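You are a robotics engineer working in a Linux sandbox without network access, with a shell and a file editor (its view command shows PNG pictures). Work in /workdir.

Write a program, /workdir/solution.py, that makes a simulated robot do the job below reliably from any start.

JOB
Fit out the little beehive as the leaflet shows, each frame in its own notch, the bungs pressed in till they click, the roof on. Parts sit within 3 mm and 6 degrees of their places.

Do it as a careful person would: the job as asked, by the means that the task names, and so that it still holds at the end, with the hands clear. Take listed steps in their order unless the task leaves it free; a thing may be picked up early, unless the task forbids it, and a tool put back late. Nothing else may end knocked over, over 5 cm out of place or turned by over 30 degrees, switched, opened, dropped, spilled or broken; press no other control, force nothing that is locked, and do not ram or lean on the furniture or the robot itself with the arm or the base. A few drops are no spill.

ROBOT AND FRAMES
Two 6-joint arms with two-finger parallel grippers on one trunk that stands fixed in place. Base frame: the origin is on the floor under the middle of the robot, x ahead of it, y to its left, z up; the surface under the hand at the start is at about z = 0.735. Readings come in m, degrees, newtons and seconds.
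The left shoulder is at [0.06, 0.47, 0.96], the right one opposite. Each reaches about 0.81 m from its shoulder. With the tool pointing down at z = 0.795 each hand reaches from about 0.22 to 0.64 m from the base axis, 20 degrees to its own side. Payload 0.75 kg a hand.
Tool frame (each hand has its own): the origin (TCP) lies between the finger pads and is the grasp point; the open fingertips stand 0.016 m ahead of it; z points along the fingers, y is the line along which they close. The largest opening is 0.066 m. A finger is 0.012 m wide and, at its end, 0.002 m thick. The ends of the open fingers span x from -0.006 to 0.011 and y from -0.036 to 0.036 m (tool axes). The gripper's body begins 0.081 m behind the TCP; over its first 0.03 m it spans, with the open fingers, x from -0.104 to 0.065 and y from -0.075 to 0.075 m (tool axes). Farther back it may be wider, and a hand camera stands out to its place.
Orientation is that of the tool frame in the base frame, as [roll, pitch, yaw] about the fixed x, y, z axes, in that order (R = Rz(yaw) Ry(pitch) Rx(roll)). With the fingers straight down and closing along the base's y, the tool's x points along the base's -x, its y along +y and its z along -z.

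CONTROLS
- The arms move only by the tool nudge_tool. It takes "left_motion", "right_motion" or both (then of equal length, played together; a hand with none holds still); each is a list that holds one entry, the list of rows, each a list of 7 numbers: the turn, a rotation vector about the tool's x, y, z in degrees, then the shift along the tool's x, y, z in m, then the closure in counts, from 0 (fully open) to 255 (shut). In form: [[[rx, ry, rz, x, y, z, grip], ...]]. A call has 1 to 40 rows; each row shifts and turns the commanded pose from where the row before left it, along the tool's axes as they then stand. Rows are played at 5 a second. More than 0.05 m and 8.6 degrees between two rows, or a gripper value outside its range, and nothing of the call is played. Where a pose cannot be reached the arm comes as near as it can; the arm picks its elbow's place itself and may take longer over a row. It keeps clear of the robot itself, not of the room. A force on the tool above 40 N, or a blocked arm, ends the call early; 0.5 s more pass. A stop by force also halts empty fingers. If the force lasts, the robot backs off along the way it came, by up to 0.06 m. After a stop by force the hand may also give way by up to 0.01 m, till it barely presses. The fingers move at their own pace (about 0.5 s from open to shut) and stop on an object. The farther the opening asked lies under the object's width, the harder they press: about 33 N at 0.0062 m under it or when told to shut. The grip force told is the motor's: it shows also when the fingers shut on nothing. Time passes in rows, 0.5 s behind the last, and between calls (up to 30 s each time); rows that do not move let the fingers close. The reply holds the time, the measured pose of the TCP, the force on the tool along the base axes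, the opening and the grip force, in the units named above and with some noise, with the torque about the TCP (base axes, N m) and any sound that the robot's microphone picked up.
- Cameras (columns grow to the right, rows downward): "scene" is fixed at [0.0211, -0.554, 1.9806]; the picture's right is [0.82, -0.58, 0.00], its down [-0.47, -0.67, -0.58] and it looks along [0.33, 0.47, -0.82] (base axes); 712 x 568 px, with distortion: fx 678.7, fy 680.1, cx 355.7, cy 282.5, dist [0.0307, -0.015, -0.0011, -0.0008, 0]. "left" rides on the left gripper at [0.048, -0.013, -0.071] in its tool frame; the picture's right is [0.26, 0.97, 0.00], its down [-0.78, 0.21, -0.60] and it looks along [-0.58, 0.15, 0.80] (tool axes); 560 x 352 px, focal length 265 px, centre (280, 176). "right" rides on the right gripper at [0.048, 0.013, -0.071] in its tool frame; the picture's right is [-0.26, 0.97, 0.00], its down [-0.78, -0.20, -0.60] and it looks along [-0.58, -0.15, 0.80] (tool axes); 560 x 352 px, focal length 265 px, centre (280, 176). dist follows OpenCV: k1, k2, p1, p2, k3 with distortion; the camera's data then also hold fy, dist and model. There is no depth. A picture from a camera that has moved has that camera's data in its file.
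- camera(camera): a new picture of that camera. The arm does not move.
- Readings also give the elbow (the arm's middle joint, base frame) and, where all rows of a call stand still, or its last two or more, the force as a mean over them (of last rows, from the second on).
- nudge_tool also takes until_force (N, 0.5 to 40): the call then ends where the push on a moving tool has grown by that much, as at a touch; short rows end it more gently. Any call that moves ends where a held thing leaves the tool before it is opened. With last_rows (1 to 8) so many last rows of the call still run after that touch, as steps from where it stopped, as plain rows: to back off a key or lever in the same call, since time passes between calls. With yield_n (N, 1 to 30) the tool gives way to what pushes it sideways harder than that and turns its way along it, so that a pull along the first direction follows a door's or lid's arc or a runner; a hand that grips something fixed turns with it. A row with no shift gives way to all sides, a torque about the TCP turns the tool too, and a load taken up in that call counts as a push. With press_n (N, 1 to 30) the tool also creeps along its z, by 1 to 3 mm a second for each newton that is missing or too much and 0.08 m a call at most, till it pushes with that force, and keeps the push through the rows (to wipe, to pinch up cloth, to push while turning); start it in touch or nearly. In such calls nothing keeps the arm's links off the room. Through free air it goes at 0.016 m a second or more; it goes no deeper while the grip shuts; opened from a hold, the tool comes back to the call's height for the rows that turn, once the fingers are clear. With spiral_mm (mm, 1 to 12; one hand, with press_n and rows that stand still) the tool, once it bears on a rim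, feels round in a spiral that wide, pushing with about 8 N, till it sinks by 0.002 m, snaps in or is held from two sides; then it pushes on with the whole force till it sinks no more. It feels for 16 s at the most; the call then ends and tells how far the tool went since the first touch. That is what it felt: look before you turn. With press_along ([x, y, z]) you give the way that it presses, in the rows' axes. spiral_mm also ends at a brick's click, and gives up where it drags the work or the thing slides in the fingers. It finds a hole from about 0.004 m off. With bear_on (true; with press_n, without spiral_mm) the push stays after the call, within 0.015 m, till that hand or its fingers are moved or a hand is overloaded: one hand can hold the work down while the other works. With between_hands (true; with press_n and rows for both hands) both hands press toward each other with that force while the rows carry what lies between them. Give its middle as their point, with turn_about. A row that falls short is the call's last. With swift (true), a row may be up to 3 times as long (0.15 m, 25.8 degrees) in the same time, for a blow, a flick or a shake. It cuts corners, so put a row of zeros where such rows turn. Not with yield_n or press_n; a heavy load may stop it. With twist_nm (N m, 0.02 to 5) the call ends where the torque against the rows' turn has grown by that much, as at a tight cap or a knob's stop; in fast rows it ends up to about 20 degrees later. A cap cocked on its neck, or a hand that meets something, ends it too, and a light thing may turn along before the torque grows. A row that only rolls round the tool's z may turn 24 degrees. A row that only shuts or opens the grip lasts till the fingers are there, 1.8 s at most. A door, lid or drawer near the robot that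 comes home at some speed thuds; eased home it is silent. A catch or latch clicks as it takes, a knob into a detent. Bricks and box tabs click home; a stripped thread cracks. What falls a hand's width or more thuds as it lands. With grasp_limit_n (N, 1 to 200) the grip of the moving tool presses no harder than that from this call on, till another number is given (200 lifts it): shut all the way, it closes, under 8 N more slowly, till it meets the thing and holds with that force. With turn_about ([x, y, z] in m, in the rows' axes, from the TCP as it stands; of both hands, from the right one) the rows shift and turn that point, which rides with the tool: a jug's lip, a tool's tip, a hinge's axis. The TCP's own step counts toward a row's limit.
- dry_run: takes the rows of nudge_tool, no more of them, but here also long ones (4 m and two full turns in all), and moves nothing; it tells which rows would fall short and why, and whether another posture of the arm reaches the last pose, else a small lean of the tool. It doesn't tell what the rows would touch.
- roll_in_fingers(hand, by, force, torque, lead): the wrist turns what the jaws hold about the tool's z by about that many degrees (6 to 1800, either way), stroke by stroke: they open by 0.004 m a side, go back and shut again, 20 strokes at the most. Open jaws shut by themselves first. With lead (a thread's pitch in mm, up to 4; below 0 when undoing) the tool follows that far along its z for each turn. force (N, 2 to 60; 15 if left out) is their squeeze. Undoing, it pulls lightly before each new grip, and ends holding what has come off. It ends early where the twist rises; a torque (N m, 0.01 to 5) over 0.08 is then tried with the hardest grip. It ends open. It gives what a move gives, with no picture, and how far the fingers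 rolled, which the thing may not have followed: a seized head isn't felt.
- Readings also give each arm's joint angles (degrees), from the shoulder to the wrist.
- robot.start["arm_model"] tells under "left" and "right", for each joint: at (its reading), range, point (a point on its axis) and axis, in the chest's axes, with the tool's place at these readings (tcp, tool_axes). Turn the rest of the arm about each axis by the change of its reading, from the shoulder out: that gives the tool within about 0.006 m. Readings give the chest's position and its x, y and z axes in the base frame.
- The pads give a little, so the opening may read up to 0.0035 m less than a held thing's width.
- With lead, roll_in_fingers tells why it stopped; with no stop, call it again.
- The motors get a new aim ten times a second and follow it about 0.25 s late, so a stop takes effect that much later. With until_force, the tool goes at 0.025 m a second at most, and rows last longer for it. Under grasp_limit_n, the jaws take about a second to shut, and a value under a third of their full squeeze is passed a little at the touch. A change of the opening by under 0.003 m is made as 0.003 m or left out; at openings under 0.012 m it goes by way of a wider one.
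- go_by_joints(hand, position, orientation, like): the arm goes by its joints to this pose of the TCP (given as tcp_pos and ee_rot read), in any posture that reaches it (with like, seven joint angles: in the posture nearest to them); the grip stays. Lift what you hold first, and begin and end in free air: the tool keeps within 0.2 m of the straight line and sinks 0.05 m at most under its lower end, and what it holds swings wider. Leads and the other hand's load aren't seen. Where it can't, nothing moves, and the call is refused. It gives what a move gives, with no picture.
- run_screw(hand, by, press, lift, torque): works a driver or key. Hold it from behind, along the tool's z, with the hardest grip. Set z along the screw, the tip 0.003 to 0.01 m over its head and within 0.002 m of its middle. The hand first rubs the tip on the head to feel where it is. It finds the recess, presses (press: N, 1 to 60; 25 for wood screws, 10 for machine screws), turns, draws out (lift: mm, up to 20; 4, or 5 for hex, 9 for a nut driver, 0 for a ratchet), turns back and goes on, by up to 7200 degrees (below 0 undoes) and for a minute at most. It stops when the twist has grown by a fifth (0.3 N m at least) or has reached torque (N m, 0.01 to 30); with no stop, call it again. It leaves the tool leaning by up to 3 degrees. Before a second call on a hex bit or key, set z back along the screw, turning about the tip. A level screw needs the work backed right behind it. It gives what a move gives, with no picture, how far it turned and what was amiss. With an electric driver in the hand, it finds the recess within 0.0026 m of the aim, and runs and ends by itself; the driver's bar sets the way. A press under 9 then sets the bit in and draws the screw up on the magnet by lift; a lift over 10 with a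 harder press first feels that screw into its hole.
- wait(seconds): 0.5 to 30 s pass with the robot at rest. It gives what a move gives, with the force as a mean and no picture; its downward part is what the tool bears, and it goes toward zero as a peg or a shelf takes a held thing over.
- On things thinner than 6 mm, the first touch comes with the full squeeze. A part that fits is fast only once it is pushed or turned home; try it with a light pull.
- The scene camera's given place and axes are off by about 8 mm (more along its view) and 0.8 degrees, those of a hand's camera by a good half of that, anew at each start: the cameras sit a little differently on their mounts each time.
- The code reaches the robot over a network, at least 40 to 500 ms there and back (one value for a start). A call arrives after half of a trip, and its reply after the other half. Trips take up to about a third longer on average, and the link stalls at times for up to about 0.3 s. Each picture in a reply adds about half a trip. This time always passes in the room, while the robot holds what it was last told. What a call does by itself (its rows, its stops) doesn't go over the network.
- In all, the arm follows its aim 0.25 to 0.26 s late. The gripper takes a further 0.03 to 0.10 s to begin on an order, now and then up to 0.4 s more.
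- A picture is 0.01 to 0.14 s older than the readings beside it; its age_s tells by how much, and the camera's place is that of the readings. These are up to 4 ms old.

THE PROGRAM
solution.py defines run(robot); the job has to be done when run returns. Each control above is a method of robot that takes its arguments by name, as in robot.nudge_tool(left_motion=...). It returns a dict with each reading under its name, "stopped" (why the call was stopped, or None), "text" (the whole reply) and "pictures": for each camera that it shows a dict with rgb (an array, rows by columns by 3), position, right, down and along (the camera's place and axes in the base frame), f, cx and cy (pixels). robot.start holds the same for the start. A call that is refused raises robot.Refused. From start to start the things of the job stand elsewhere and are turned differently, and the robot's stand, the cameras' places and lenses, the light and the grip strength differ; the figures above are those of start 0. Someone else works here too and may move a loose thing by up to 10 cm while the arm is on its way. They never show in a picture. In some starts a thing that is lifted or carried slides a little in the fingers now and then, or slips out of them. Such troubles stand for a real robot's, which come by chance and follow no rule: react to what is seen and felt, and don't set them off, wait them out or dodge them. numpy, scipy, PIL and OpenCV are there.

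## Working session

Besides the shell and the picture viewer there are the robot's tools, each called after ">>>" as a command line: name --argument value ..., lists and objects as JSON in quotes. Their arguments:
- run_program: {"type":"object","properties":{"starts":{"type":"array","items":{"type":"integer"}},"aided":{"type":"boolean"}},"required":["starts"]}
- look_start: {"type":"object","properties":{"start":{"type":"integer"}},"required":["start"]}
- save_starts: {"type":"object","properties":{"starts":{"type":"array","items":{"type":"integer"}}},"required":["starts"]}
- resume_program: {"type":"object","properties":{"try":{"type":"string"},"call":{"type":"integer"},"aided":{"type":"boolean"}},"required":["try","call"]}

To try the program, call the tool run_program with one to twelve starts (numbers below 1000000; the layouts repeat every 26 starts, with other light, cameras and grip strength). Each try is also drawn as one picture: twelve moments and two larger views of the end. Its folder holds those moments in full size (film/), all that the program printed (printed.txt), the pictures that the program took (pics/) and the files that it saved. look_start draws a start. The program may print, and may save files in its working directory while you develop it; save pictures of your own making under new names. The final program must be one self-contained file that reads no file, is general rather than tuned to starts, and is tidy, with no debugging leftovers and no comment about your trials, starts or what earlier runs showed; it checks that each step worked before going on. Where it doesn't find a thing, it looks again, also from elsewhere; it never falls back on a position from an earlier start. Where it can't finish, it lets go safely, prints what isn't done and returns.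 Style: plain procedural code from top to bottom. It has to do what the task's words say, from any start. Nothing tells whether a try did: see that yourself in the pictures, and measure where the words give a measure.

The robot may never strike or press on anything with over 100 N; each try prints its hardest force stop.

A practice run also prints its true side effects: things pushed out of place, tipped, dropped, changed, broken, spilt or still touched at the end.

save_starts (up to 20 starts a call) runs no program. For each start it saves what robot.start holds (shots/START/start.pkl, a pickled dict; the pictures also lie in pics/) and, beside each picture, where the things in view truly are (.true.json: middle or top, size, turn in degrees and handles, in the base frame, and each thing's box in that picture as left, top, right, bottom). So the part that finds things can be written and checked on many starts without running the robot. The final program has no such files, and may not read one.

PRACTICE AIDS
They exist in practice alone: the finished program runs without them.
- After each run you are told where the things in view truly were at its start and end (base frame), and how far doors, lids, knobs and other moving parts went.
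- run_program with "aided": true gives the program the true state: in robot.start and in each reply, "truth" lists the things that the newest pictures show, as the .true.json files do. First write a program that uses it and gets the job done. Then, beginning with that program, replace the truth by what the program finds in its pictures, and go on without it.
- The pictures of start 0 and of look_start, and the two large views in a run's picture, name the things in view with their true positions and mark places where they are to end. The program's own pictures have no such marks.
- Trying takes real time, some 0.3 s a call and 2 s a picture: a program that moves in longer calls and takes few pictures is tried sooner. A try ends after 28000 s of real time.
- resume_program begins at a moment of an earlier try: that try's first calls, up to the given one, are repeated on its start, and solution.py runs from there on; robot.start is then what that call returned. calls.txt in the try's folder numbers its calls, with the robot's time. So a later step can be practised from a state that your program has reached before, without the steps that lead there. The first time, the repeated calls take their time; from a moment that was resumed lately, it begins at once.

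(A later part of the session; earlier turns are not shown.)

```bash
cd /workdir && cat src/i_move.py src/j_job.py
```

```text
# ---------------------------------------------------------------- taking and putting

def pad_of(T):
    return apply(T, [PAD])[0]


def motions_of(hand, point):
    """How a point of the tool shifts and turns in the room for a degree of each joint."""
    return np.kron(np.eye(2), tool_pose(hand)[:3, :3]) @ derivative(lambda q: tool_pose(hand, q) @ shift(point), arms[hand]['q'])


def creep(robot, hand, point, move, twist):
    """Moves a point of the tool a little, mainly down, without turning back shoulder or elbow, which have much play."""
    scale = spread([0.15, 0.15, 0.4], 0.4)
    least = np.array([-np.inf, -12 * move[2], -12 * move[2], -np.inf, -np.inf, -np.inf])
    step = lsq_linear(np.vstack([motions_of(hand, point) / scale[:, None], np.eye(6)]), np.r_[np.r_[move, twist] / scale, np.zeros(6)],
                      (least, np.inf)).x
    if not send(robot, hand, [arms[hand]['command'] + step]):
        raise Trouble('the %s arm was stopped' % hand)


def hover(robot, hand, P):
    """Goes straight to P and ends with the joints' play taken up downward, so that the tool can creep down from there."""
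    for _ in range(3):
        start = tool_pose(hand)
        length, angle = apart(start, P)
        path = joints_for(hand, between(start, P, int(max(length / 0.008, angle / 3)) + 1))
        higher = path - np.outer(np.linspace(0, 1, len(path) + 1)[1:], [0, 0.7, 0.7, 0, -1.4, 0])
        free = follow(robot, hand, np.clip(np.vstack([higher, (higher[-1] + path[-1]) / 2, path[-1]]), LOWEST, HIGHEST))
        error = pad_of(tool_pose(hand)) - pad_of(P)
        if not free or error[2] > 0.012:
            raise Trouble('the %s arm was held up' % hand)
        if np.hypot(*error[:2]) < 0.003 and error[2] > -0.008:
            return
        note('hover again', error * 1000)  #D


def lower(robot, hand, goal, point=PAD, mouth=0.0, snug=False):
    """Creeps down to goal, keeping a point of the tool over its place, and most slowly at the height of the mouth. Under
    a snug mouth, which guides the part, it steers gently. It stops early at a touch. Returns the height that is left."""
    arm, owed = arms[hand], 0
    while True:
        now = tool_pose(hand)
        error, twist = apply(goal - now, [point])[0], as_step(goal @ inverse(now))[3:]
        TRACE.append(np.r_[error * 1000, np.degrees(np.linalg.norm(twist)), owed * 1000, arm['force'][2]])  #D
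        height, friction = -error[2], 2.1 / max(lever_of(hand, arm['q']), 0.2)
        if height < 0.0007 or owed > 0.018 or (owed > 0.003 and arm['force'][2] > friction + 2):
            trace()  #D
            return height
        if snug and height < mouth:
            sideways, down, twist = np.clip(0.5 * error[:2], -0.0005, 0.0005), 0.003, 0 * twist
        else:
            sideways, down = np.clip(0.8 * error[:2], -0.003, 0.003), np.clip(0.3 * abs(height - mouth) + 0.0012, 0.0015, 0.004)
        down = min(down, height + 0.001)
        creep(robot, hand, point, np.r_[sideways, -down], 0.3 * twist)
        owed = max(0, owed + down + apply(tool_pose(hand) - now, [point])[0, 2])


def lift(robot, hand, height):
    if not slide(robot, hand, shift(height * Z) @ tool_pose(hand), 0.006, True):
        raise Trouble('the %s arm was stopped while lifting' % hand)


def opening_for(name, P, width, gaps):
    """The widest of these openings that has room."""
    return min(next((width + gap for gap in gaps if hand_room(name, P[None], width + gap)[0] > 0.002), width + gaps[-1]), OPEN)


def measure_held(pictures, hand):
    """Finds how the part sits in the fingers."""
    name, tool = arms[hand]['held'], tool_pose(hand)
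    thing, views = things[name], [(picture, model_of(name), screens(name)) for picture in pictures]
    fit, slid = (search(views, tool @ thing['in tool'], covariance(mm, degrees, inverse(thing['in tool']) @ shift(PAD)))
                 for mm, degrees in ((1.5, [1.5, 3, 1.5]), ([6, 1.5, 6], [2, 15, 2])))
    if 0.8 * merit(slid) > merit(fit):
        fit = slid
    note('held', name, len(pictures), 'score %.2f n %d' % (fit['score'], fit['count']), shift(-PAD) @ inverse(tool) @ fit['pose'] @ inverse(thing['in tool']) @ shift(PAD), 'width %.1f' % (arms[hand]['width'] * 1000), 'SLID' * (fit is slid))  #D
    if fit['score'] < 0.4 or arms[hand]['width'] < 0.003:
        raise Trouble('the %s is not seen in the fingers' % name)
    poses = fit['pose'] @ likenesses(thing['kind'], 1)
    thing['in tool'] = inverse(tool) @ poses[apart(tool @ thing['in tool'], poses)[1].argmin()]


def take(robot, name, hand, grasp, lean, width, **_):
    """Grips a part and lifts it clear."""
    arm, thing = arms[hand], things[name]
    P = thing['pose'] @ grasp @ lean
    free_hand(robot, hand)
    arm['grip'] = opening_for(name, P, width, (0.022, 0.016, 0.012, 0.009, 0.007))
    travel(robot, hand, joints_for(hand, backed(P)))
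    picture = photograph(robot, hand)
    fit = sight(picture, name)
    note('before', name, fit, inverse(thing['pose']) @ fit['pose'], 'opening', arm['grip'])  #D
    if fit['score'] < 0.45 or fit['strain'] > 30:
        thing['pose'] = None
        raise Trouble('the %s is no longer there' % name)
    note_fit(name, fit)
    if notice_changes(picture):
        raise Trouble('something near the %s has moved' % name)
    P, height = thing['pose'] @ grasp @ lean, way_out(name)
    for _ in range(3):
        hover(robot, hand, shift(ABOVE * Z) @ P)
        if lower(robot, hand, shift(0.0005 * Z) @ P) < 0.003:
            break
        lift(robot, hand, ABOVE)
    else:
        raise Trouble('the fingers did not get down to the %s' % name)
    set_grip(robot, hand, 0)
    note('closed', arm['width'], width)  #D
    if not -0.0045 < arm['width'] - width < 0.003:
        set_grip(robot, hand, opening_for(name, P, width, (0.016, 0.012, 0.007)))
        raise Trouble('the fingers did not close on the %s' % name)
    arm['held'] = name
    thing.update({'in tool': inverse(grasp), 'width': width, 'on hive': False})
    lift(robot, hand, height)
    measure_held([photograph(robot, hand)], hand)


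def watch(robot, hand, goal, base):
    """Brings the other hand's camera to where it sees from the side how the held part goes onto base, if it can."""
    other, name = OTHER[hand], arms[hand]['held']
    stages = [(model_of(name), tool @ things[name]['in tool'], tool) for tool in (tool_pose(hand), goal)]
    stages.append((model_of(base), things[base]['pose'], goal))
    coming = joints_for(hand, np.array([goal, backed(goal)]))
    q = viewpoints(other, pad_of(tool_pose(hand) + goal) / 2 - 0.02 * Z, (0.19, 0.34), (20, 55), 12000)[:600]
    q = q[clearance(other, q, OPEN, coming) > 0.02][:120]
    scores = np.ones(len(q))
    for number, camera in enumerate(tool_pose(other, q) @ arms[other]['camera']):
        for model, T, tool in stages:
            picture = dict(arms[other]['open view'], view=inverse(camera))
            picture['hidden'] = picture['hidden'] | mask_of(picture, finger_solids(arms[hand]['width']) + HAND_BODY, tool)
            scores[number] *= len(shown(picture, model, T, screens(name, base) + [(model_of(name), tool @ things[name]['in tool']),
                                                                                  stages[2][:2]]))
        scores[number] *= 0.1 + (camera[:3, 2] @ goal[:3, 1]) ** 2
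    note('watch', len(q), *([tool_pose(other, q[scores.argmax()]) @ arms[other]['camera']] if len(q) else []))  #D
    if scores.any():
        arms[other]['grip'] = OPEN
        travel(robot, other, q[scores.argmax()])
    return scores.any()


def base_in(picture, base):
    """The pose in which the picture shows the thing that a part is to go on, or None if too little of it shows."""
    for _ in range(2):
        T = things[base]['pose']
        doubt = covariance(0.8, 0.25, inverse(picture['view'] @ T)) + covariance([0.7, 0.7, 0], [0, 0, 0.3])
        fit = refine([(picture, model_of(base), screens(base))], T, T, doubt, (6, 4, 3, 2, 2))
        note('base', 'score %.2f n %d strain %.1f' % (fit['score'], fit['count'], fit['strain']), inverse(T) @ fit['pose'])  #D
        if fit['count'] < 100:
            return None
        if fit['score'] > 0.45:
            return fit['pose']
        follow_hive(dict(picture))
    raise Trouble('the %s is not where it was' % base)


def aim(robot, hand, watched, base, seat):
    """Looks at the held part and at the thing base that it is to go on; returns the tool's pose that seats it."""
    own = photograph(robot, hand)
    side = photograph(robot, OTHER[hand]) if watched else None
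    in_side = base_in(side, base) if watched else None
    in_own = base_in(own, base) if base != 'table' else None
    T = things[base]['pose'] if in_own is None else in_own
    if in_side is None:
        measure_held([own], hand)
    else:
        side['view'] = side['view'] @ in_side @ inverse(T)
        measure_held([side] if in_own is None else [side, own], hand)
    return T @ seat @ inverse(things[arms[hand]['held']]['in tool'])


def offsets_from(hand, goal):
    """How far the held part's corners are from where they are with the tool at goal."""
    thing = things[arms[hand]['held']]
    return apply(tool_pose(hand) - goal, apply(thing['in tool'], corners_of(thing['kind'])))


def back_off(robot, hand):
    P = tool_pose(hand)
    path = np.concatenate([between(P, shift(0.012 * Z) @ P, 3), between(shift(0.012 * Z) @ P, backed(P), 4)])
    follow(robot, hand, np.clip(joints_for(hand, path), LOWEST, HIGHEST), True)


def let_go(robot, hand):
    """Opens the fingers as far as there is room and draws the hand back."""
    arm, P = arms[hand], tool_pose(hand)
    name = arm['held']
    thing = things[name]
    thing.update(pose=P @ thing['in tool'], last=pad_of(P), doubt=covariance([2, 2, 5], 3))
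    set_grip(robot, hand, opening_for(name, P, thing['width'], (0.014, 0.01, 0.007, 0.005, 0.004)))
    arm['held'] = None
    back_off(robot, hand)


def way_in(hand, place):
    """With the present grip: the cost of putting the held part in a place, its seat there, and the height to let it go at."""
    name = arms[hand]['held']
    thing = things[name]
    _, q, cost = putting(hand, name, place, inverse(thing['in tool'])[None], np.array([thing['width']]), 0)
    cost += np.abs(q - arms[hand]['q']).sum(-1) / 500
    drop, like, _ = np.unravel_index(cost.argmin(), cost.shape)
    return cost.min(), place['pose'] @ likenesses(thing['kind'])[like], place['drops'][drop]


def put(robot, hand, place):
    """Carries the held part to a place, lowers it through one narrow mouth after the other, and lets it go."""
    name, base, gates = arms[hand]['held'], place['base'], list(place['gates'])
    thing, front = things[name], -place['lead'] * berth_pose(place)[:3, 0]
    _, seat, _ = way_in(hand, place)
    goal = things[base]['pose'] @ seat @ inverse(thing['in tool'])
    free_hand(robot, hand)
    travel(robot, hand, joints_for(hand, shift((gates[0] + ABOVE) * Z + front) @ goal))
    watched = base != 'table' and watch(robot, hand, goal, base)
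    goal = aim(robot, hand, watched, base, seat)
    for attempt in range(6):
        cost, _, drop = way_in(hand, place)
        if not np.isfinite(cost):
            raise Trouble('the %s has slid in the fingers' % name)
        goal = shift(random.normal(size=3) * [1, 1, 0] * 0.0003 * max(attempt - 1, 0)) @ goal
        hover(robot, hand, shift((gates[0] + 0.012) * Z + 0.1 * front) @ goal)
        while gates:
            end = gates[0] - 0.008 if gates[1:] else drop or -0.002
            leading = apply(thing['in tool'], [(place['gates'][0] - gates[0]) * Z])[0]
            lower(robot, hand, shift(end * Z) @ goal, leading, gates[0] - 0.002 - end, not (gates[1:] or place['loose']))
            goal = aim(robot, hand, watched, base, seat)
            offsets = offsets_from(hand, goal)
            heights, aside = offsets[:, 2], np.hypot(*offsets.mean(0)[:2])
            note('gate', gates[0], 'end', end, 'heights %.1f %.1f' % (heights.min() * 1000, heights.max() * 1000), inverse(goal @ thing['in tool']) @ tool_pose(hand) @ thing['in tool'])  #D
            if heights.max() > max(end, 0) + np.clip((gates[0] - end) / 2, 0.003, 0.005):
                break
            if place['loose'] and not gates[1:] and aside > 0.0013 + 0.0002 * attempt:
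                break
            del gates[0]
        else:
            note('seated', name, 'drop', drop, 'attempt', attempt)  #D
            let_go(robot, hand)
            return thing.update({'pose': things[base]['pose'] @ seat, 'on hive': base != 'table'})
        lift(robot, hand, max(0.008, gates[0] + 0.008 - heights.min()))
    raise Trouble('the %s does not go into its place' % name)


def clicks():
    return sum('snap' in sound or 'click' in sound for sound in sounds)


def press(robot, hand, spot, force):
    """Comes down on the tool's pose spot and pushes, by steps, till something clicks or this force is reached.
    Returns the height of the first touch."""
    arm, heard = arms[hand], clicks()
    hover(robot, hand, shift(0.018 * Z) @ spot)
    height, start = lower(robot, hand, spot), tool_pose(hand)
    for _ in range(14):
        now, motions = tool_pose(hand), motions_of(hand, PAD)
        error, twist = pad_of(start) - pad_of(now), as_step(start @ inverse(now))[3:]
        push = -3 * motions[2] * np.degrees(1) ** 2 / STIFFNESS
        free = send(robot, hand, [arm['command'] + push + np.linalg.solve(motions, np.r_[0.3 * error[:2], 0, 0.4 * twist])])
        if not free or clicks() > heard or arm['force'][2] > force or np.linalg.norm(arm['force']) > 33:
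            break
    note('press', force, arm['force'], sounds[-1], 'height %.1f' % (height * 1000))  #D
    lift(robot, hand, 0.025)
    return height


def press_home(robot, name, home):
    """Presses a bung in with the fingertips, on either side in turn, as it goes in askew. Tells whether it is home."""
    G, widths, _ = grasps_of('bung')
    options = [(hand, *putting(hand, name, home, G, widths, 0.6)) for hand in HANDS]
    hand, P, _, cost = min(options, key=lambda option: option[3].min())
    P = P.reshape(-1, 4, 4)[cost.argmin()]
    tip = min(apply(P, FINGER_POINTS * [1, 0, 1]), key=lambda point: point[2])
    top = berth_pose(home)[:3, 3] + corners_of('bung')[:, 2].max() * Z
    spots = itertools.cycle([shift(top - tip + side * np.cross(Z, P[:3, 1])) @ P for side in (0.006, -0.006)])
    free_hand(robot, hand)
    arms[hand]['grip'] = 0.012
    travel(robot, hand, joints_for(hand, backed(shift(top - tip) @ P)))
    heard = clicks()
    for force in (13, 24, 27, 30, 30, 30):
        if clicks() == heard:
            press(robot, hand, next(spots), force)
    heights = [press(robot, hand, next(spots), 21) for _ in range(2)]
    return clicks() > heard or max(heights) < 0.001

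# ---------------------------------------------------------------- the job

def is_home(name, home):
    """Whether a part sits in its place; for a bung, whether it stands in its hole."""
    kind = things[name]['kind']
    offsets = inverse(berth_pose(home)) @ things[name]['pose'] @ likenesses(kind, 1)
    miss = apply(offsets[0], [middle_of(kind)])[0] - middle_of(kind) if kind != 'landing' else offsets[0, :3, 3]
    angle = apart(np.eye(4), offsets)[1].min()
    if np.linalg.norm(miss) < 0.02: note('MISS', name, miss * 1000, angle)  #D
    if kind == 'bung':
        return np.hypot(*miss[:2]) < 0.004 and abs(miss[2]) < 0.01 and angle < 20
    return np.linalg.norm(miss * [1, 1, 0.85]) < (0.0025 if kind in ('crown', 'roof') else 0.003) and angle < 5


def holder():
    return next((hand for hand, arm in arms.items() if arm['held']), None)


def set_down(robot, hand, places):
    """Puts the held part in the first of these places that its grip allows, or else in a spare one."""
    name = arms[hand]['held']
    place = next((place for place in places if np.isfinite(way_in(hand, place)[0])), None)
    if place is None:
        place = min(spare_places(name), key=lambda place: way_in(hand, place)[0], default=None)
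    if place is None or not np.isfinite(way_in(hand, place)[0]):
        raise Trouble('the %s cannot be put down with this grip' % name)
    put(robot, hand, place)


def recover(robot):
    """After a step that went wrong: notes a part that has slipped out, and draws the hands back from what they are near."""
    note_readings(robot.wait(seconds=1))
    for hand, arm in arms.items():
        name = arm['held']
        if name and arm['width'] < 0.003:
            print('The %s slipped out of the fingers.' % name)
            things[name].update(pose=None, last=pad_of(tool_pose(hand)))
            arm['held'] = None
        for _ in range(4):
            if clearance(hand, arm['q'][None])[0] < 0.012:
                follow(robot, hand, eased(arm['q'], raised(hand, arm['q'], 0.03), hand), True)


def bring(robot, name, home):
    """Goes on till a part is seen to be in its place."""
    places = [home]
    for _ in range(12):
        if things[name].get('lost', 0) > 1:
            break
        try:
            if not holder():
                confirm(robot, name)
                if things[name]['on hive'] and not is_home(name, home):
                    confirm(robot, name)
                if is_home(name, home):
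                    if things[name]['kind'] != 'bung' or press_home(robot, name, home):
                        return
                    continue
                move = plan_move(name, home)
                places = [move['place'], home]
                take(robot, name, **move)
            set_down(robot, holder(), places)
        except Trouble as trouble:
            print('Trying again: %s.' % trouble)
            note('TROUBLE', trouble)  #D
            recover(robot)
    raise Trouble('the %s could not be put in its place' % name)


def get_ready(robot):
    start_arms(robot)
    for hand in HANDS:
        park(robot, hand)
    picture = find_hive(robot)
    for hand in HANDS:
        calibrate_arm(robot, hand)
        park(robot, hand)
    for name, kind, _ in homes():
        put_thing(name, kind, None)
    survey(robot, picture)


def run(robot):
    left = [name for name, _, _ in homes()]
    try:
        get_ready(robot)
        for name, _, home in homes():
            checkpoint()  #D
            bring(robot, name, home)
            left.remove(name)
    except (Trouble, robot.Refused) as trouble:
        print('Stopped: %s.' % trouble)
    for hand in HANDS:
        park(robot, hand)
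    print('Not done: %s.' % ', '.join(left) if left else 'The hive is fitted out.')
```

```bash
cd /workdir && cat dbg.py xr.py ev.py t55.py x11.py vw.py
```

```text
# ---- debugging aids (not in the final program)
import pickle, time, os
np.set_printoptions(precision=2, suppress=True, linewidth=220)
LOG = []
def short(v):
    if isinstance(v, dict) and 'score' in v: return 'score %.2f n %d strain %.1f at %s' % (v['score'], v['count'], v['strain'], short(v['pose']))
    if isinstance(v, np.ndarray) and v.shape == (4, 4): return str(np.r_[v[:3, 3] * 1000, Rotation.from_matrix(v[:3, :3]).as_euler('xyz', degrees=True)].round(1))
    if isinstance(v, float): return '%.4g' % v
    return str(v)
CLOCK = {'t': 0, 'calls': 0}
def say(*a):
    with open('notes.txt', 'a') as f: print(*a, file=f)
def note(*a): say('[%d %.0fs]' % (CLOCK['calls'], CLOCK['t']), *map(short, a))
def draw(picture, items, scale=2, flip=True):
    im = cv2.resize((255 * (picture['rgb'][..., ::-1] / 255.) ** 0.75).astype(np.uint8), None, fx=scale, fy=scale, interpolation=cv2.INTER_CUBIC)
    for k, (M, T) in enumerate(items):
        i = shown(picture, M, T, [it for m, it in enumerate(items) if m != k])
        for u in (project(picture, apply(picture['view'] @ T, M['points'][i])) + 0.5) * scale - 0.5:
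            cv2.circle(im, (int(u[0] * 16), int(u[1] * 16)), 9, (255, 0, 255), -1, cv2.LINE_AA, 4)
    return im[::-1, ::-1].copy() if flip and 'q' in picture else im
PICS = []
class Spy:
    def __init__(s, robot): s.robot, s.start, s.Refused = robot, robot.start, robot.Refused
    def __getattr__(s, name):
        def call(**k):
            r = getattr(s.robot, name)(**k); CLOCK['calls'] += 1; CLOCK['t'] = r.get('t', CLOCK['t']); CLOCK['last'] = r
            if name == 'nudge_tool': LOG.append(dict(call=CLOCK['calls'], k=k, r={a: b for a, b in r.items() if a not in ('pictures', 'truth')}, before={h: (a['q'].copy(), a['command'].copy()) for h, a in arms.items()}))
            if r.get('truth'): CLOCK['truth'] = r['truth']
            if r.get('stopped') or 'short' in r.get('text', ''): note('STOP', r.get('stopped'), [l for l in r['text'].split('\n') if 'short' in l])
            return r
        return call
_photograph = photograph
def photograph(robot, camera):
    p = _photograph(robot, camera); p['camera'] = camera; p['call'] = CLOCK['calls']; p['truth'] = CLOCK['last'].get('truth')
    p['things'] = {k: dict(v) for k, v in things.items()}; p['arms'] = {k: dict(v, **{'open view': None}) for k, v in arms.items()}; p['tag'] = CLOCK.get('tag')
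    PICS.append({k: v for k, v in p.items() if k not in ('light', 'hidden', 'hsv')}); return p
def dump():
    pickle.dump(dict(pics=[{k: v for k, v in p.items() if isinstance(k, str) and k not in ('light', 'hidden', 'hsv')} for p in PICS], things=things, arms={k: dict(v, **{'open view': None}) for k, v in arms.items()}, log=LOG), open('log.pkl', 'wb'))
def load(path):
    D = pickle.load(open(path, 'rb')); things.clear(); things.update(D['things']); arms.clear(); arms.update(D['arms'])
    if len(D['pics']) < 20: D['pics'] = [ready(p) for p in D['pics']]
    return D
def ready(p):
    p = dict(develop(p), view=p['view']); a = p['arms']
    if 'q' in p:
        p['hidden'] = mask_of(p, finger_solids(p['width']), inverse(a[p['camera']]['camera'] @ p['view']))
    keep = dict(arms); arms.update(a)
    for h in HANDS:
        if h != p['camera'] and (a[h]['held'] or p['camera'] == 'scene'): p['hidden'] |= mask_of(p, finger_solids(a[h]['width']) + HAND_BODY, tool_pose(h))
    arms.update(keep)
    return p
def restore(p):
    things.clear(); things.update({k: dict(v) for k, v in p['things'].items()}); arms.clear(); arms.update({k: dict(v) for k, v in p['arms'].items()})
TRACE = []
def trace():
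    say('   lower', ' | '.join('%.1f %.1f %.1f r%.1f o%.0f f%.0f' % tuple(t) for t in (TRACE if len(TRACE) < 9 else TRACE[:2] + TRACE[-6:])), '(%d)' % len(TRACE)); TRACE.clear()
def checkpoint():
    slim = {h: dict(a, **{'open view': {k: v for k, v in a['open view'].items() if k in ('f', 'cx', 'cy', 'hidden', 'rgb')}}) for h, a in arms.items()}
    pickle.dump(dict(things=things, arms=slim, scene=scene), open('ck%d.pkl' % CLOCK['calls'], 'wb')); note('CHECKPOINT')
def resume(path):
    D = pickle.load(open(path, 'rb')); things.update(D['things']); arms.update(D['arms']); scene.update(D['scene']); CLOCK['calls'] = int(path.split('ck')[-1][:-4])
_run = run
def run(robot):
    try: _run(Spy(robot))
    finally: dump()
# per-run summary: troubles, attempts, own misses and (aided) true misses
import sys,re,glob,pickle,os,numpy as np
np.set_printoptions(precision=1,suppress=True,linewidth=220)
PL={'entrance block':[(-72.55,0,788)],'landing board':[(-105,0,765.6)],'honey frame':[(0,97,814.2),(0,-39,814.2)],'foundation frame':[(0,63,814.2),(0,-5,814.2)],'brood frame':[(0,29,814.2)],'queen excluder':[(0,-66,811.2)],'frame feeder':[(0,-95,812.9)],'crown board':[(0,0,871.8)],'feed hole bung':[(0,69.5,871),(0,-69.5,871)],'hive roof':[(0,0,883)]}
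for d in sorted(sum((glob.glob('runs/'+a+'*') for a in sys.argv[1:]),[])):
    L=open(d+'/notes.txt').read().split('\n')
    print('==',d,L[-2][:14])
    print('  attempts',' '.join('%s:%s'%(re.search(r'seated (.*) drop',l).group(1).replace(' ','')[:7],l.split()[-1]) for l in L if ' seated ' in l),'| presses',sum('] press' in l for l in L))
    for l in L:
        if re.search('TROUBLE|STOP|GONE|NOT FOUND|HIVE MOVED',l): print('  ',l[:130])
    M={}
    for l in L:
        m=re.search(r'MISS (.*) \[(.*)\] (.*)',l)
        if m: M[m.group(1)]=(np.array(m.group(2).split(),float),float(m.group(3)))
    print('  own ',' '.join('%s %.1f/%.0f'%(k.replace(' ','')[:7],np.linalg.norm(v[0]),v[1]) for k,v in M.items() if 'bung' not in k))
    if not os.path.exists(d+'/log.pkl'): continue
    last={}
    for p in pickle.load(open(d+'/log.pkl','rb'))['pics']:
        h=[t for t in p['truth'] or [] if t['name']=='mating hive box']
        if not h: continue
        a=np.radians(h[0]['yaw']+90); R=np.array([[np.cos(a),np.sin(a),0],[-np.sin(a),np.cos(a),0],[0,0,1]])
        for t in p['truth']:
            for k,place in enumerate(PL.get(t['name'],[])):
                e=R@(np.array(t['centre'])-[*h[0]['centre'][:2],0])*1000-[29.1,0,0]-place
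                if np.linalg.norm(e)<15: last[t['name'][:7]+str(k)]=(e,t['tilt'],(t['yaw']-h[0]['yaw']+90)%180-90)
    if last: print('  true',' '.join('%s %.1f/%d/%d'%(k,np.linalg.norm(e),t,y*('feed h' not in k))+(str(e) if np.linalg.norm(e)>2.2 else '') for k,(e,t,y) in last.items()))
import sys,pickle,numpy as np
np.set_printoptions(precision=1,suppress=True,linewidth=200)
D=pickle.load(open('runs/%s/log.pkl'%sys.argv[1],'rb'))
for l in D['log']:
    if int(sys.argv[2])<=l['call']<=int(sys.argv[3]):
        h='left' if 'left_motion' in l['k'] else 'right'; r=l['r']
        print(l['call'],h,len(l['k'][h+'_motion'][0]),np.array(r[h+'_tcp_pos'])*1000,np.array(r[h+'_ee_rot']),np.array(r[h+'_wrist_force']),r.get('heard'))
def run(robot):
    robot = Spy(robot); resume('/workdir/runs/034_start9/ck455.pkl'); note_readings(robot.wait(seconds=.5))
    name = 'queen excluder'; home = [h for n, k, h in homes() if n == name][0]
    def tell(tag):
        photograph(robot, 'scene'); print(tag, [(t['name'][:5], t['centre'], t['yaw'], t['tilt']) for t in CLOCK['last']['truth'] if t['name'] == name])
    try:
        for _ in range(5):
            confirm(robot, name)
            move = plan_move(name, home); take(robot, name, **move); hand = move['hand']
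            things[name]['kind'] = 'excluder'
            src = RESTS['excluder']
            places = table_places(name)
            place = min(places, key=lambda place: way_in(hand, place)[0])
            put(robot, hand, place); tell('put')
    finally: dump()

def table_places(name):
    """Places where a part can wait for a new grip: free spots of the table, or notches for the one that cannot stand."""
    kind = things[name]['kind']
    if False:
        places = [notch(number, kind) for number in range(len(NOTCHES))]
        return [place for place in places if room_around(apply(berth_pose(place), MODELS[kind]['points'])[None], 0, (name, 'hive'))[0] > 0.004]
    rests = np.array([R for R, _ in RESTS[kind][:2 if kind == 'block' else 1]])
    spots = ground(random.uniform([0.22, -0.4], [0.5, 0.4], (3000, 2)) * np.c_[np.ones(3000), random.uniform(0.2, 1, 3000)], name)
    R = turn(2, random.uniform(0, 360, len(spots))) @ rests[random.integers(len(rests), size=len(spots))]
    poses = np.array([resting(kind, *pair) for pair in zip(R, spots)])
    points = apply(poses, surface_points(SOLIDS[kind], 25))
    level = np.ptp(ground(apply(poses, corners_of(kind)[::3]).reshape(-1, 3), name)[:, 2].reshape(len(poses), -1), axis=1) < 0.001
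    free = level & (spots[:, 2] < BOARD_TOP + 0.001) & (room_around(points, 0, (name, 'table', 'board')) > 0.015)
    return [berth('table', inverse(things['table']['pose']) @ T, (0.006,)) for T in poses[free][:120]]


# vw.py run name call... : pictures with the estimate of a thing (as noted at the NEXT picture / or same) drawn in
import sys
exec(open('core.py').read()); exec(open('dbg.py').read())
from mont import mont
D=load('runs/%s/log.pkl'%sys.argv[1]); name=sys.argv[2]; ims=[]
P=D['pics']
for k,p in enumerate(P):
    if p['call'] in map(int,sys.argv[3:]):
        restore(p); p=ready(p); n=P[min(k+1,len(P)-1)]
        hand=next((h for h,a in arms.items() if a['held']==name),None)
        T=tool_pose(hand)@n['things'][name]['in tool'] if hand else n['things'][name]['pose']
        if T is None: T=things[name]['pose']
        ims.append(draw(p,[(model_of(name),T)] if T is not None else [],scale=1.6 if 'q' in p else 1)); cv2.putText(ims[-1],str(p['call']),(5,20),0,0.7,(0,255,255),2)
mont(ims,'v/m.png',2)
```

```bash
cd /workdir && python3 ev.py 037 2>&1 | cut -c1-260
```

```text
== runs/037_start10 [962 1745s] MI
  attempts entranc:0 landing:0 frame5:0 frame4:0 frame3:0 frame2:0 frame1:0 queenex:0 feeder:0 feeder:0 crownbo:0 firstbu:0 secondb:0 secondb:0 roof:0 | presses 9
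   [94 318s] TROUBLE the landing board is no longer there
   [846 1547s] HIVE MOVED [0.9 0.6 0.  0.  0.  0.3]
   [911 1656s] STOP stopped in row 5 (right hand): the held thing left the tool; the commanded pose is now the measured one []
   [911 1656s] TROUBLE the right arm was stopped while lifting
  own  entranc 0.4/1 landing 1.1/1 frame5 0.7/1 frame4 0.8/1 frame3 1.7/1 frame2 1.0/1 frame1 0.4/0 queenex 0.5/1 feeder 1.7/0 crownbo 0.7/0 roof 1.9/0
  true entranc0 1.1/0/2 landing0 1.0/0/0 honey f1 0.2/0/0 foundat1 0.9/0/0 brood f0 1.4/0/0 foundat0 0.9/0/0 honey f0 1.0/0/0 queen e0 0.9/0/1 frame f0 0.1/0/0 crown b0 0.2/0/0 feed ho1 0.5/0/0 feed ho0 1.2/0/0 hive ro0 1.3/0/0
== runs/037_start13 [950 1995s] MI
  attempts entranc:0 landing:0 frame5:0 frame5:0 frame4:0 frame4:0 frame3:0 frame2:0 frame1:0 queenex:0 feeder:0 crownbo:0 crownbo:0 firstbu:0 secondb:0 roof:0 | presses 9
   [497 1122s] HIVE MOVED [-0.3  1.3  0.   0.   0.   0.1]
   [822 1750s] TROUBLE the crown board is not where it was
  own  entranc 0.7/1 landing 1.2/1 frame5 0.5/1 frame4 1.0/1 frame3 1.3/1 frame2 0.9/1 frame1 0.7/1 queenex 0.7/1 feeder 3.4/1 crownbo 2.0/0 roof 2.2/1
  true entranc0 0.9/0/0 landing0 0.8/0/1 honey f1 0.8/0/0 foundat1 0.5/0/0 brood f0 0.8/0/0 foundat0 0.6/0/0 honey f0 0.9/0/0 queen e0 0.5/0/0 frame f0 0.8/0/0 crown b0 1.2/0/1 feed ho1 0.1/0/0 feed ho0 1.7/0/0 hive ro0 1.1/0/1
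== runs/037_start14 [943 1895s] MI
  attempts entranc:0 landing:0 frame5:0 frame4:0 frame3:0 frame2:0 frame1:0 queenex:0 feeder:0 crownbo:0 firstbu:0 firstbu:0 secondb:0 roof:1 | presses 7
   [513 1041s] HIVE MOVED [-0.   1.5  0.   0.   0.  -0.4]
   [611 1224s] HIVE MOVED [-0.4 -1.7  0.   0.   0.  -0.1]
   [847 1654s] STOP stopped in row 7 (right hand): the force on the tool passed its limit at 40 N (the readings are from after the st
   [847 1654s] TROUBLE the right arm was held up
   [849 1658s] STOP stopped in row 4 (right hand): the force on the tool passed its limit at 40 N (the readings are from after the st
   [858 1690s] HIVE MOVED [-0.6 -3.6  0.   0.   0.   0.2]
   [860 1696s] STOP stopped in row 5 (right hand): the force on the tool passed its limit at 40 N (the readings are from after the st
   [860 1696s] TROUBLE the right arm was held up
   [872 1737s] HIVE MOVED [-10.6  -9.9   0.    0.    0.   -1.5]
   [873 1741s] STOP stopped in row 5 (right hand): the force on the tool passed its limit at 40 N (the readings are from after the st
   [873 1741s] TROUBLE the right arm was held up
   [888 1789s] STOP stopped in row 5 (right hand): the force on the tool passed its limit at 40 N (the readings are from after the st
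   [888 1789s] TROUBLE the right arm was held up
   [898 1828s] HIVE MOVED [-7.1 -7.6  0.   0.   0.   0.3]
  own  entranc 1.3/0 landing 0.6/1 frame5 0.5/0 frame4 1.0/1 frame3 1.3/1 frame2 0.2/1 frame1 1.7/2 queenex 1.1/0 feeder 2.0/0 crownbo 0.6/0 roof 1.6/0
  true entranc0 0.5/0/-1 landing0 0.8/0/0 honey f1 0.8/0/0 foundat1 1.1/0/0 brood f0 1.5/0/0 foundat0 1.0/0/0 honey f0 1.3/0/0 queen e0 1.2/0/0 frame f0 0.8/0/0 crown b0 0.5/0/0 feed ho0 0.3/0/0 feed ho1 1.3/0/0 hive ro0 1.1/0/0
== runs/037_start17 [652 1411s] co
  attempts entranc:2 landing:0 frame5:0 frame4:0 frame3:0 frame2:0 frame1:0 queenex:0 feeder:1 crownbo:0 | presses 0
   [470 1046s] HIVE MOVED [1.  0.3 0.  0.  0.  0.4]
  own  entranc 0.8/1 landing 2.1/1 frame5 0.8/1 frame4 2.8/1 frame3 1.7/1 frame2 0.9/1 frame1 3.2/0 queenex 0.8/0 feeder 3.3/1 crownbo 0.9/0
== runs/037_start20 [958 1911s] MI
  attempts entranc:0 landing:0 frame5:0 frame5:0 frame4:0 frame4:1 frame3:0 frame2:0 frame1:0 queenex:0 feeder:0 crownbo:0 crownbo:0 firstbu:0 secondb:0 roof:0 | presses 10
   [131 422s] HIVE MOVED [1.7 2.  0.  0.  0.  0.1]
   [225 605s] HIVE MOVED [-1.2 -2.2  0.   0.   0.  -0.1]
   [517 1099s] HIVE MOVED [-1.2  0.7  0.   0.   0.  -0.6]
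  own  entranc 0.5/0 landing 1.1/1 frame5 0.9/0 frame4 0.7/1 frame3 0.9/0 frame2 1.1/1 frame1 2.2/2 queenex 0.7/0 feeder 1.9/1 crownbo 1.7/0 roof 2.3/0
  true entranc0 0.6/0/0 landing0 1.4/0/1 honey f1 0.8/0/0 foundat1 0.5/0/0 brood f0 0.7/0/0 foundat0 0.6/0/0 honey f0 0.9/0/0 queen e0 1.2/0/0 frame f0 0.8/0/0 crown b0 0.6/0/1 feed ho1 0.1/0/0 feed ho0 1.7/1/0 hive ro0 1.6/0/1
== runs/037_start21 [1170 2102s] M
  attempts entranc:0 entranc:2 landing:0 landing:1 frame5:1 frame4:0 frame3:0 frame2:1 frame1:0 queenex:0 feeder:0 crownbo:0 firstbu:0 firstbu:0 secondb:0 roof:0 roof:1 | presses 10
   [252 587s] TROUBLE the landing board does not go into its place
   [305 693s] STOP stopped in row 1 (left hand): the held thing left the tool; the commanded pose is now the measured one []
   [305 693s] TROUBLE the left arm was stopped on its way
   [381 800s] HIVE MOVED [ 1.  -0.9  0.   0.   0.   0.3]
   [720 1313s] HIVE MOVED [1.3 1.4 0.  0.  0.  0.2]
   [785 1409s] HIVE MOVED [-0.8 -0.9  0.   0.   0.   0.4]
  own  entranc 0.7/1 landing 0.6/1 frame5 0.8/1 frame4 0.8/0 frame3 1.3/1 frame2 1.2/0 frame1 1.4/1 queenex 1.1/1 feeder 2.2/1 crownbo 0.9/0 roof 1.2/1
  true entranc0 0.9/0/0 landing0 1.2/0/0 honey f1 1.3/0/0 foundat1 1.0/0/0 brood f0 0.7/0/0 foundat0 1.1/0/0 honey f0 0.8/0/0 queen e0 0.9/0/0 frame f0 0.5/0/0 crown b0 1.2/0/0 feed ho0 0.9/1/0 feed ho1 1.1/0/0 hive ro0 1.1/0/0
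== runs/037_start23 [1182 2027s] M
  attempts entranc:0 landing:2 frame5:0 frame5:0 frame4:0 frame4:0 frame3:2 frame3:0 frame2:0 frame1:1 queenex:0 feeder:0 feeder:0 feeder:0 crownbo:0 crownbo:0 firstbu:0 secondb:0 roof:0 | presses 10
   [584 1097s] HIVE MOVED [-0.9  1.1  0.   0.   0.  -0.6]
   [862 1516s] STOP stopped in row 6 (left hand): the held thing left the tool; the commanded pose is now the measured one []
   [862 1516s] TROUBLE the left arm was stopped while lifting
  own  entranc 0.9/0 landing 2.4/0 frame5 0.5/1 frame4 1.1/0 frame3 1.5/2 frame2 0.7/0 frame1 1.9/1 queenex 1.1/1 feeder 3.3/1 crownbo 0.7/0 roof 1.9/1
  true entranc0 0.5/0/1 landing0 0.5/0/0 honey f1 0.8/0/1 foundat1 0.5/0/0 brood f0 0.8/0/0 foundat0 1.3/0/1 honey f0 1.0/0/0 queen e0 0.5/0/0 frame f0 0.8/0/0 crown b0 1.2/0/0 feed ho0 2.5/0/0[-2.3  1.   0. ] feed ho1 0.9/0/0 hive ro0 2.1/0/0
== runs/037_start5 [616 1149s] co
  attempts entranc:0 landing:0 frame5:0 frame4:0 frame3:0 frame2:0 frame1:0 queenex:0 feeder:0 crownbo:0 | presses 0
   [447 857s] HIVE MOVED [0.7 0.5 0.  0.  0.  0.3]
  own  entranc 0.3/0 landing 0.6/1 frame5 0.4/1 frame4 1.0/1 frame3 1.3/1 frame2 1.0/0 frame1 1.4/1 queenex 1.6/0 feeder 2.4/0 crownbo 0.7/0
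== runs/037_start6 [1092 2371s] M
  attempts entranc:0 landing:0 landing:0 frame5:0 frame4:0 frame3:0 frame2:0 frame1:0 frame1:1 queenex:0 feeder:0 crownbo:0 firstbu:0 firstbu:0 secondb:0 roof:0 roof:0 | presses 10
   [60 274s] TROUBLE the entrance block is no longer there
   [162 504s] TROUBLE the landing board has slid in the fingers
   [601 1338s] HIVE MOVED [0.8 2.2 0.  0.  0.  0.4]
   [614 1383s] STOP stopped in row 5 (right hand): the held thing left the tool; the commanded pose is now the measured one []
   [614 1383s] TROUBLE the right arm was stopped while lifting
   [947 2078s] HIVE MOVED [-0.1  1.2  0.   0.   0.  -0.2]
  own  entranc 0.8/1 landing 1.3/1 frame5 0.8/1 frame4 1.3/1 frame3 1.2/0 frame2 0.7/0 frame1 0.9/0 queenex 0.9/1 feeder 1.9/0 crownbo 1.2/0 roof 2.2/1
  true entranc0 0.6/0/0 landing0 1.1/0/0 honey f1 1.0/0/0 foundat1 0.2/0/0 brood f0 0.2/0/0 foundat0 0.2/0/0 honey f0 1.1/0/0 queen e0 1.4/0/0 frame f0 0.1/0/0 crown b0 1.0/0/0 feed ho0 1.5/1/0 feed ho1 1.6/2/0 hive ro0 2.2/0/0[-0.1  2.   1. ]
== runs/037_start8 [1177 2105s] M
  attempts entranc:1 landing:0 frame5:0 frame4:0 frame3:0 frame2:0 frame1:0 queenex:0 feeder:0 crownbo:0 firstbu:0 firstbu:0 secondb:0 roof:0 roof:1 | presses 9
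   [122 393s] HIVE MOVED [ 2.9  7.8  0.   0.   0.  -3.4]
   [527 1049s] STOP stopped in row 1 (right hand): the force on the tool passed its limit at 40 N (the readings are from after the st
   [589 1141s] TROUBLE the hive is not where it was
   [644 1212s] TROUBLE the hive is not where it was
   [697 1281s] TROUBLE the hive is not where it was
   [753 1354s] TROUBLE the hive is not where it was
   [806 1424s] HIVE MOVED [0.7 1.5 0.  0.  0.  0.1]
   [811 1442s] HIVE MOVED [0.6 1.2 0.  0.  0.  0.2]
  own  entranc 1.1/1 landing 1.7/1 frame5 0.9/1 frame4 1.5/2 frame3 0.3/0 frame2 1.7/1 frame1 1.6/0 queenex 0.2/1 feeder 2.5/0 crownbo 0.6/0 roof 1.6/0
  true entranc0 0.5/0/0 landing0 1.4/0/0 honey f1 1.1/0/0 foundat1 1.3/0/0 brood f0 1.5/0/0 foundat0 0.8/0/0 honey f0 1.6/0/0 queen e0 0.9/0/0 frame f0 0.4/0/0 crown b0 0.6/0/0 feed ho0 1.3/0/0 feed ho1 0.4/1/0 hive ro0 1.1/0/0
```

```bash
cd /workdir && grep -n "PLAN roof" -A60 runs/037_start14/notes.txt | cut -c1-330 | head -90
```

```text
371:[808 1595s] PLAN roof right 6.76 (1, 0) [ 648.6 -251.1  794.6  179.8  -59.9   90.5] True
372-[810 1600s] before roof score 0.66 n 304 strain 0.7 at [ 647.7 -214.6  743.8    0.1   -0.  -179.7] [ 0.7 -0.5 -0.6  0.  -0.1 -0. ] opening 0.038
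373-   lower -0.2 0.7 -13.4 r0.5 o0 f2 | 0.6 0.7 -8.5 r0.6 o0 f4 | 0.2 0.2 -4.2 r0.4 o0 f2 | 0.7 0.3 -1.6 r0.5 o0 f3 | 1.0 0.3 0.5 r0.6 o0 f5 (5)
374-[816 1608s] closed 0.0157 0.016
375-[818 1609s] held roof 1 score 0.66 n 269 [ 0.5 -0.   0.3  0.3  0.4 -0.4] width 15.7 
376-[819 1616s] watch 120 [ 373.6   75.8 1056.6  156.9   52.8  167. ]
377-[822 1628s] base score 0.70 n 288 strain 0.1 [-0.6 -0.2 -0.4 -0.   0.1  0. ]
378-[822 1628s] base score 0.00 n 0 strain 0.0 [0. 0. 0. 0. 0. 0.]
379-[822 1628s] held roof 1 score 0.61 n 577 [ 0.2  0.5 -0.8 -0.1 -0.3  0.3] width 15.7 
380-[823 1631s] hover again [ -1.18  -0.65 -12.27]
381-   lower -0.0 -0.2 -19.1 r0.4 o0 f-2 | -1.8 -0.6 -18.8 r0.3 o4 f1 | 0.1 0.5 -10.3 r0.5 o5 f-0 | -0.2 -0.0 -6.3 r0.6 o3 f-1 | -0.7 -0.7 -6.2 r0.3 o5 f1 | -0.1 -0.2 -4.0 r0.4 o4 f-2 | 0.1 -0.2 -2.8 r0.5 o5 f-0 | 0.7 0.1 2.4 r0.8 o2 f-2 (10)
382-[835 1641s] base score 0.62 n 285 strain 0.3 [ 0.3 -0.1  0.2 -0.1 -0.   0.2]
383-[835 1641s] base score 0.00 n 0 strain 0.0 [0. 0. 0. 0. 0. 0.]
384-[835 1641s] held roof 1 score 0.62 n 528 [-0.5 -0.9  0.  -0.1  0.2  0.1] width 15.7 
385-[835 1641s] gate 0.033 end 0.025 heights 20.7 24.1 [ 1.   0.4 22.4  0.5 -0.5 -0.1]
386-   lower 0.8 0.2 -20.6 r0.7 o0 f-2 | 0.8 -0.5 -21.1 r0.3 o5 f0 | 1.4 -0.5 -13.8 r0.4 o5 f-0 | 1.0 -0.8 -11.2 r0.3 o6 f0 | 1.0 -0.7 -7.3 r0.4 o5 f0 | 0.9 -0.5 -5.6 r0.4 o6 f0 | 1.0 0.1 -0.8 r0.6 o2 f-1 | -1.0 -0.9 -0.4 r0.2 o4 f3 (9)
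387-[845 1650s] base score 0.70 n 234 strain 0.1 [-0.1 -0.3 -0.1 -0.   0.   0.1]
388-[845 1650s] base score 0.00 n 0 strain 0.0 [0. 0. 0. 0. 0. 0.]
389-[845 1650s] held roof 1 score 0.65 n 464 [ 0.3  0.7  0.2 -0.  -0.1  0.1] width 15.7 
390-[845 1650s] gate 0.009 end 0.0018 heights 1.0 2.5 [-1.7 -0.7  1.8  0.2 -0.2 -0.1]
391-[847 1654s] STOP stopped in row 7 (right hand): the force on the tool passed its limit at 40 N (the readings are from after the stop); the commanded pose is now the measured one []
392-[847 1654s] TROUBLE the right arm was held up
393-[849 1658s] STOP stopped in row 4 (right hand): the force on the tool passed its limit at 40 N (the readings are from after the stop); the commanded pose is now the measured one []
394-[854 1674s] watch 120 [ 351.1   64.8  998.3 -136.2   23.  -104.1]
395-[858 1690s] base score 0.41 n 287 strain 1.0 [-1.5  0.2 -1.   0.   0.2 -0. ]
396-[858 1690s] hive 2 score 0.71 n 296 [-1.2 -5.3 -0.9 -0.1  0.1  0.1]
397-[858 1690s] HIVE MOVED [-0.6 -3.6  0.   0.   0.   0.2]
398-[858 1690s] base score 0.74 n 285 strain 1.4 [-0.6 -1.7 -0.9 -0.1  0.1 -0.1]
399-[858 1690s] base score 0.00 n 0 strain 0.0 [0. 0. 0. 0. 0. 0.]
400-[858 1690s] held roof 1 score 0.83 n 609 [ 1.1  1.  -0.  -0.9  0.3 -2.1] width 15.7 
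401-[859 1695s] hover again [  1.11  -1.73 -37.42]
402-[860 1696s] STOP stopped in row 5 (right hand): the force on the tool passed its limit at 40 N (the readings are from after the stop); the commanded pose is now the measured one []
403-[860 1696s] TROUBLE the right arm was held up
404-[868 1719s] watch 120 [ 367.6   66.3  997.1  173.8   63.3 -171.7]
405-[872 1737s] base score 0.24 n 396 strain 0.5 [ 0.  -1.2 -0.2 -0.1  0.  -0.1]
406-[872 1737s] hive 2 score 0.36 n 493 [-4.9 -4.2 -1.1 -0.1  0.2 -1. ]
407-[872 1737s] hive 50 score 0.57 n 611 [-10.7  -9.8  -0.5   0.    0.   -1.5]
408-[872 1737s] HIVE MOVED [-10.6  -9.9   0.    0.    0.   -1.5]
409-[872 1737s] base score 0.66 n 359 strain 0.2 [ 0.1  0.1 -0.4  0.  -0.  -0. ]
410-[872 1737s] base score 0.00 n 0 strain 0.0 [0. 0. 0. 0. 0. 0.]
411-[872 1737s] held roof 1 score 0.81 n 557 [-0.8  0.1  0.2  1.  -3.9  1. ] width 15.7 
412-[873 1741s] STOP stopped in row 5 (right hand): the force on the tool passed its limit at 40 N (the readings are from after the stop); the commanded pose is now the measured one []
413-[873 1741s] TROUBLE the right arm was held up
414-[881 1766s] watch 120 [ 306.    13.1  989.5 -134.7   40.6 -102.2]
415-[885 1782s] base score 0.52 n 298 strain 1.8 [-0.2  0.8 -1.3  0.1  0.1 -0.2]
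416-[885 1782s] base score 0.00 n 0 strain 0.0 [0. 0. 0. 0. 0. 0.]
417-[885 1782s] held roof 1 score 0.86 n 533 [ 0.6  0.6 -0.6  0.5 -0.5  0.1] width 15.7 
418-[886 1785s] hover again [ -2.09  -1.43 -27.47]
419-[887 1788s] hover again [ -2.22   2.5  -14.97]
420-[888 1789s] STOP stopped in row 5 (right hand): the force on the tool passed its limit at 40 N (the readings are from after the stop); the commanded pose is now the measured one []
421-[888 1789s] TROUBLE the right arm was held up
422-[894 1810s] watch 120 [ 329.7   85.  1029.9 -175.1   59.6 -164.7]
423-[898 1828s] base score 0.43 n 326 strain 0.6 [ 0.1 -0.2  0.  -0.1 -0.   0.2]
424-[898 1828s] hive 2 score 0.50 n 473 [-5.  -1.9 -1.4 -0.1  0.2  0.6]
425-[898 1828s] hive 50 score 0.62 n 568 [-7.1 -7.6  0.6  0.  -0.   0.3]
426-[898 1828s] HIVE MOVED [-7.1 -7.6  0.   0.   0.   0.3]
427-[898 1828s] base score 0.68 n 354 strain 0.0 [ 0.1  0.1  0.2  0.  -0.  -0. ]
428-[898 1828s] base score 0.00 n 0 strain 0.0 [0. 0. 0. 0. 0. 0.]
429-[898 1828s] held roof 1 score 0.81 n 549 [-2.1 -0.8  0.6 -0.7 -4.5 -0.5] width 15.7 
430-   lower 1.1 -0.5 -16.0 r0.2 o0 f-1 | 0.2 -0.0 -14.7 r0.1 o3 f0 | -1.6 0.7 -10.9 r0.6 o3 f-1 | -1.6 0.9 -9.5 r0.7 o4 f2 | -1.6 0.5 -7.6 r0.5 o4 f2 | -1.5 0.1 -6.8 r0.5 o5 f1 | 0.3 0.9 -3.3 r0.4 o3 f0 | 0.7 0.6 -0.6 r0.4 o3 f2 (8)
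431-[908 1838s] base score 0.75 n 355 strain 0.8 [ 0.1  0.1 -0.4 -0.1 -0.   0.2]
```

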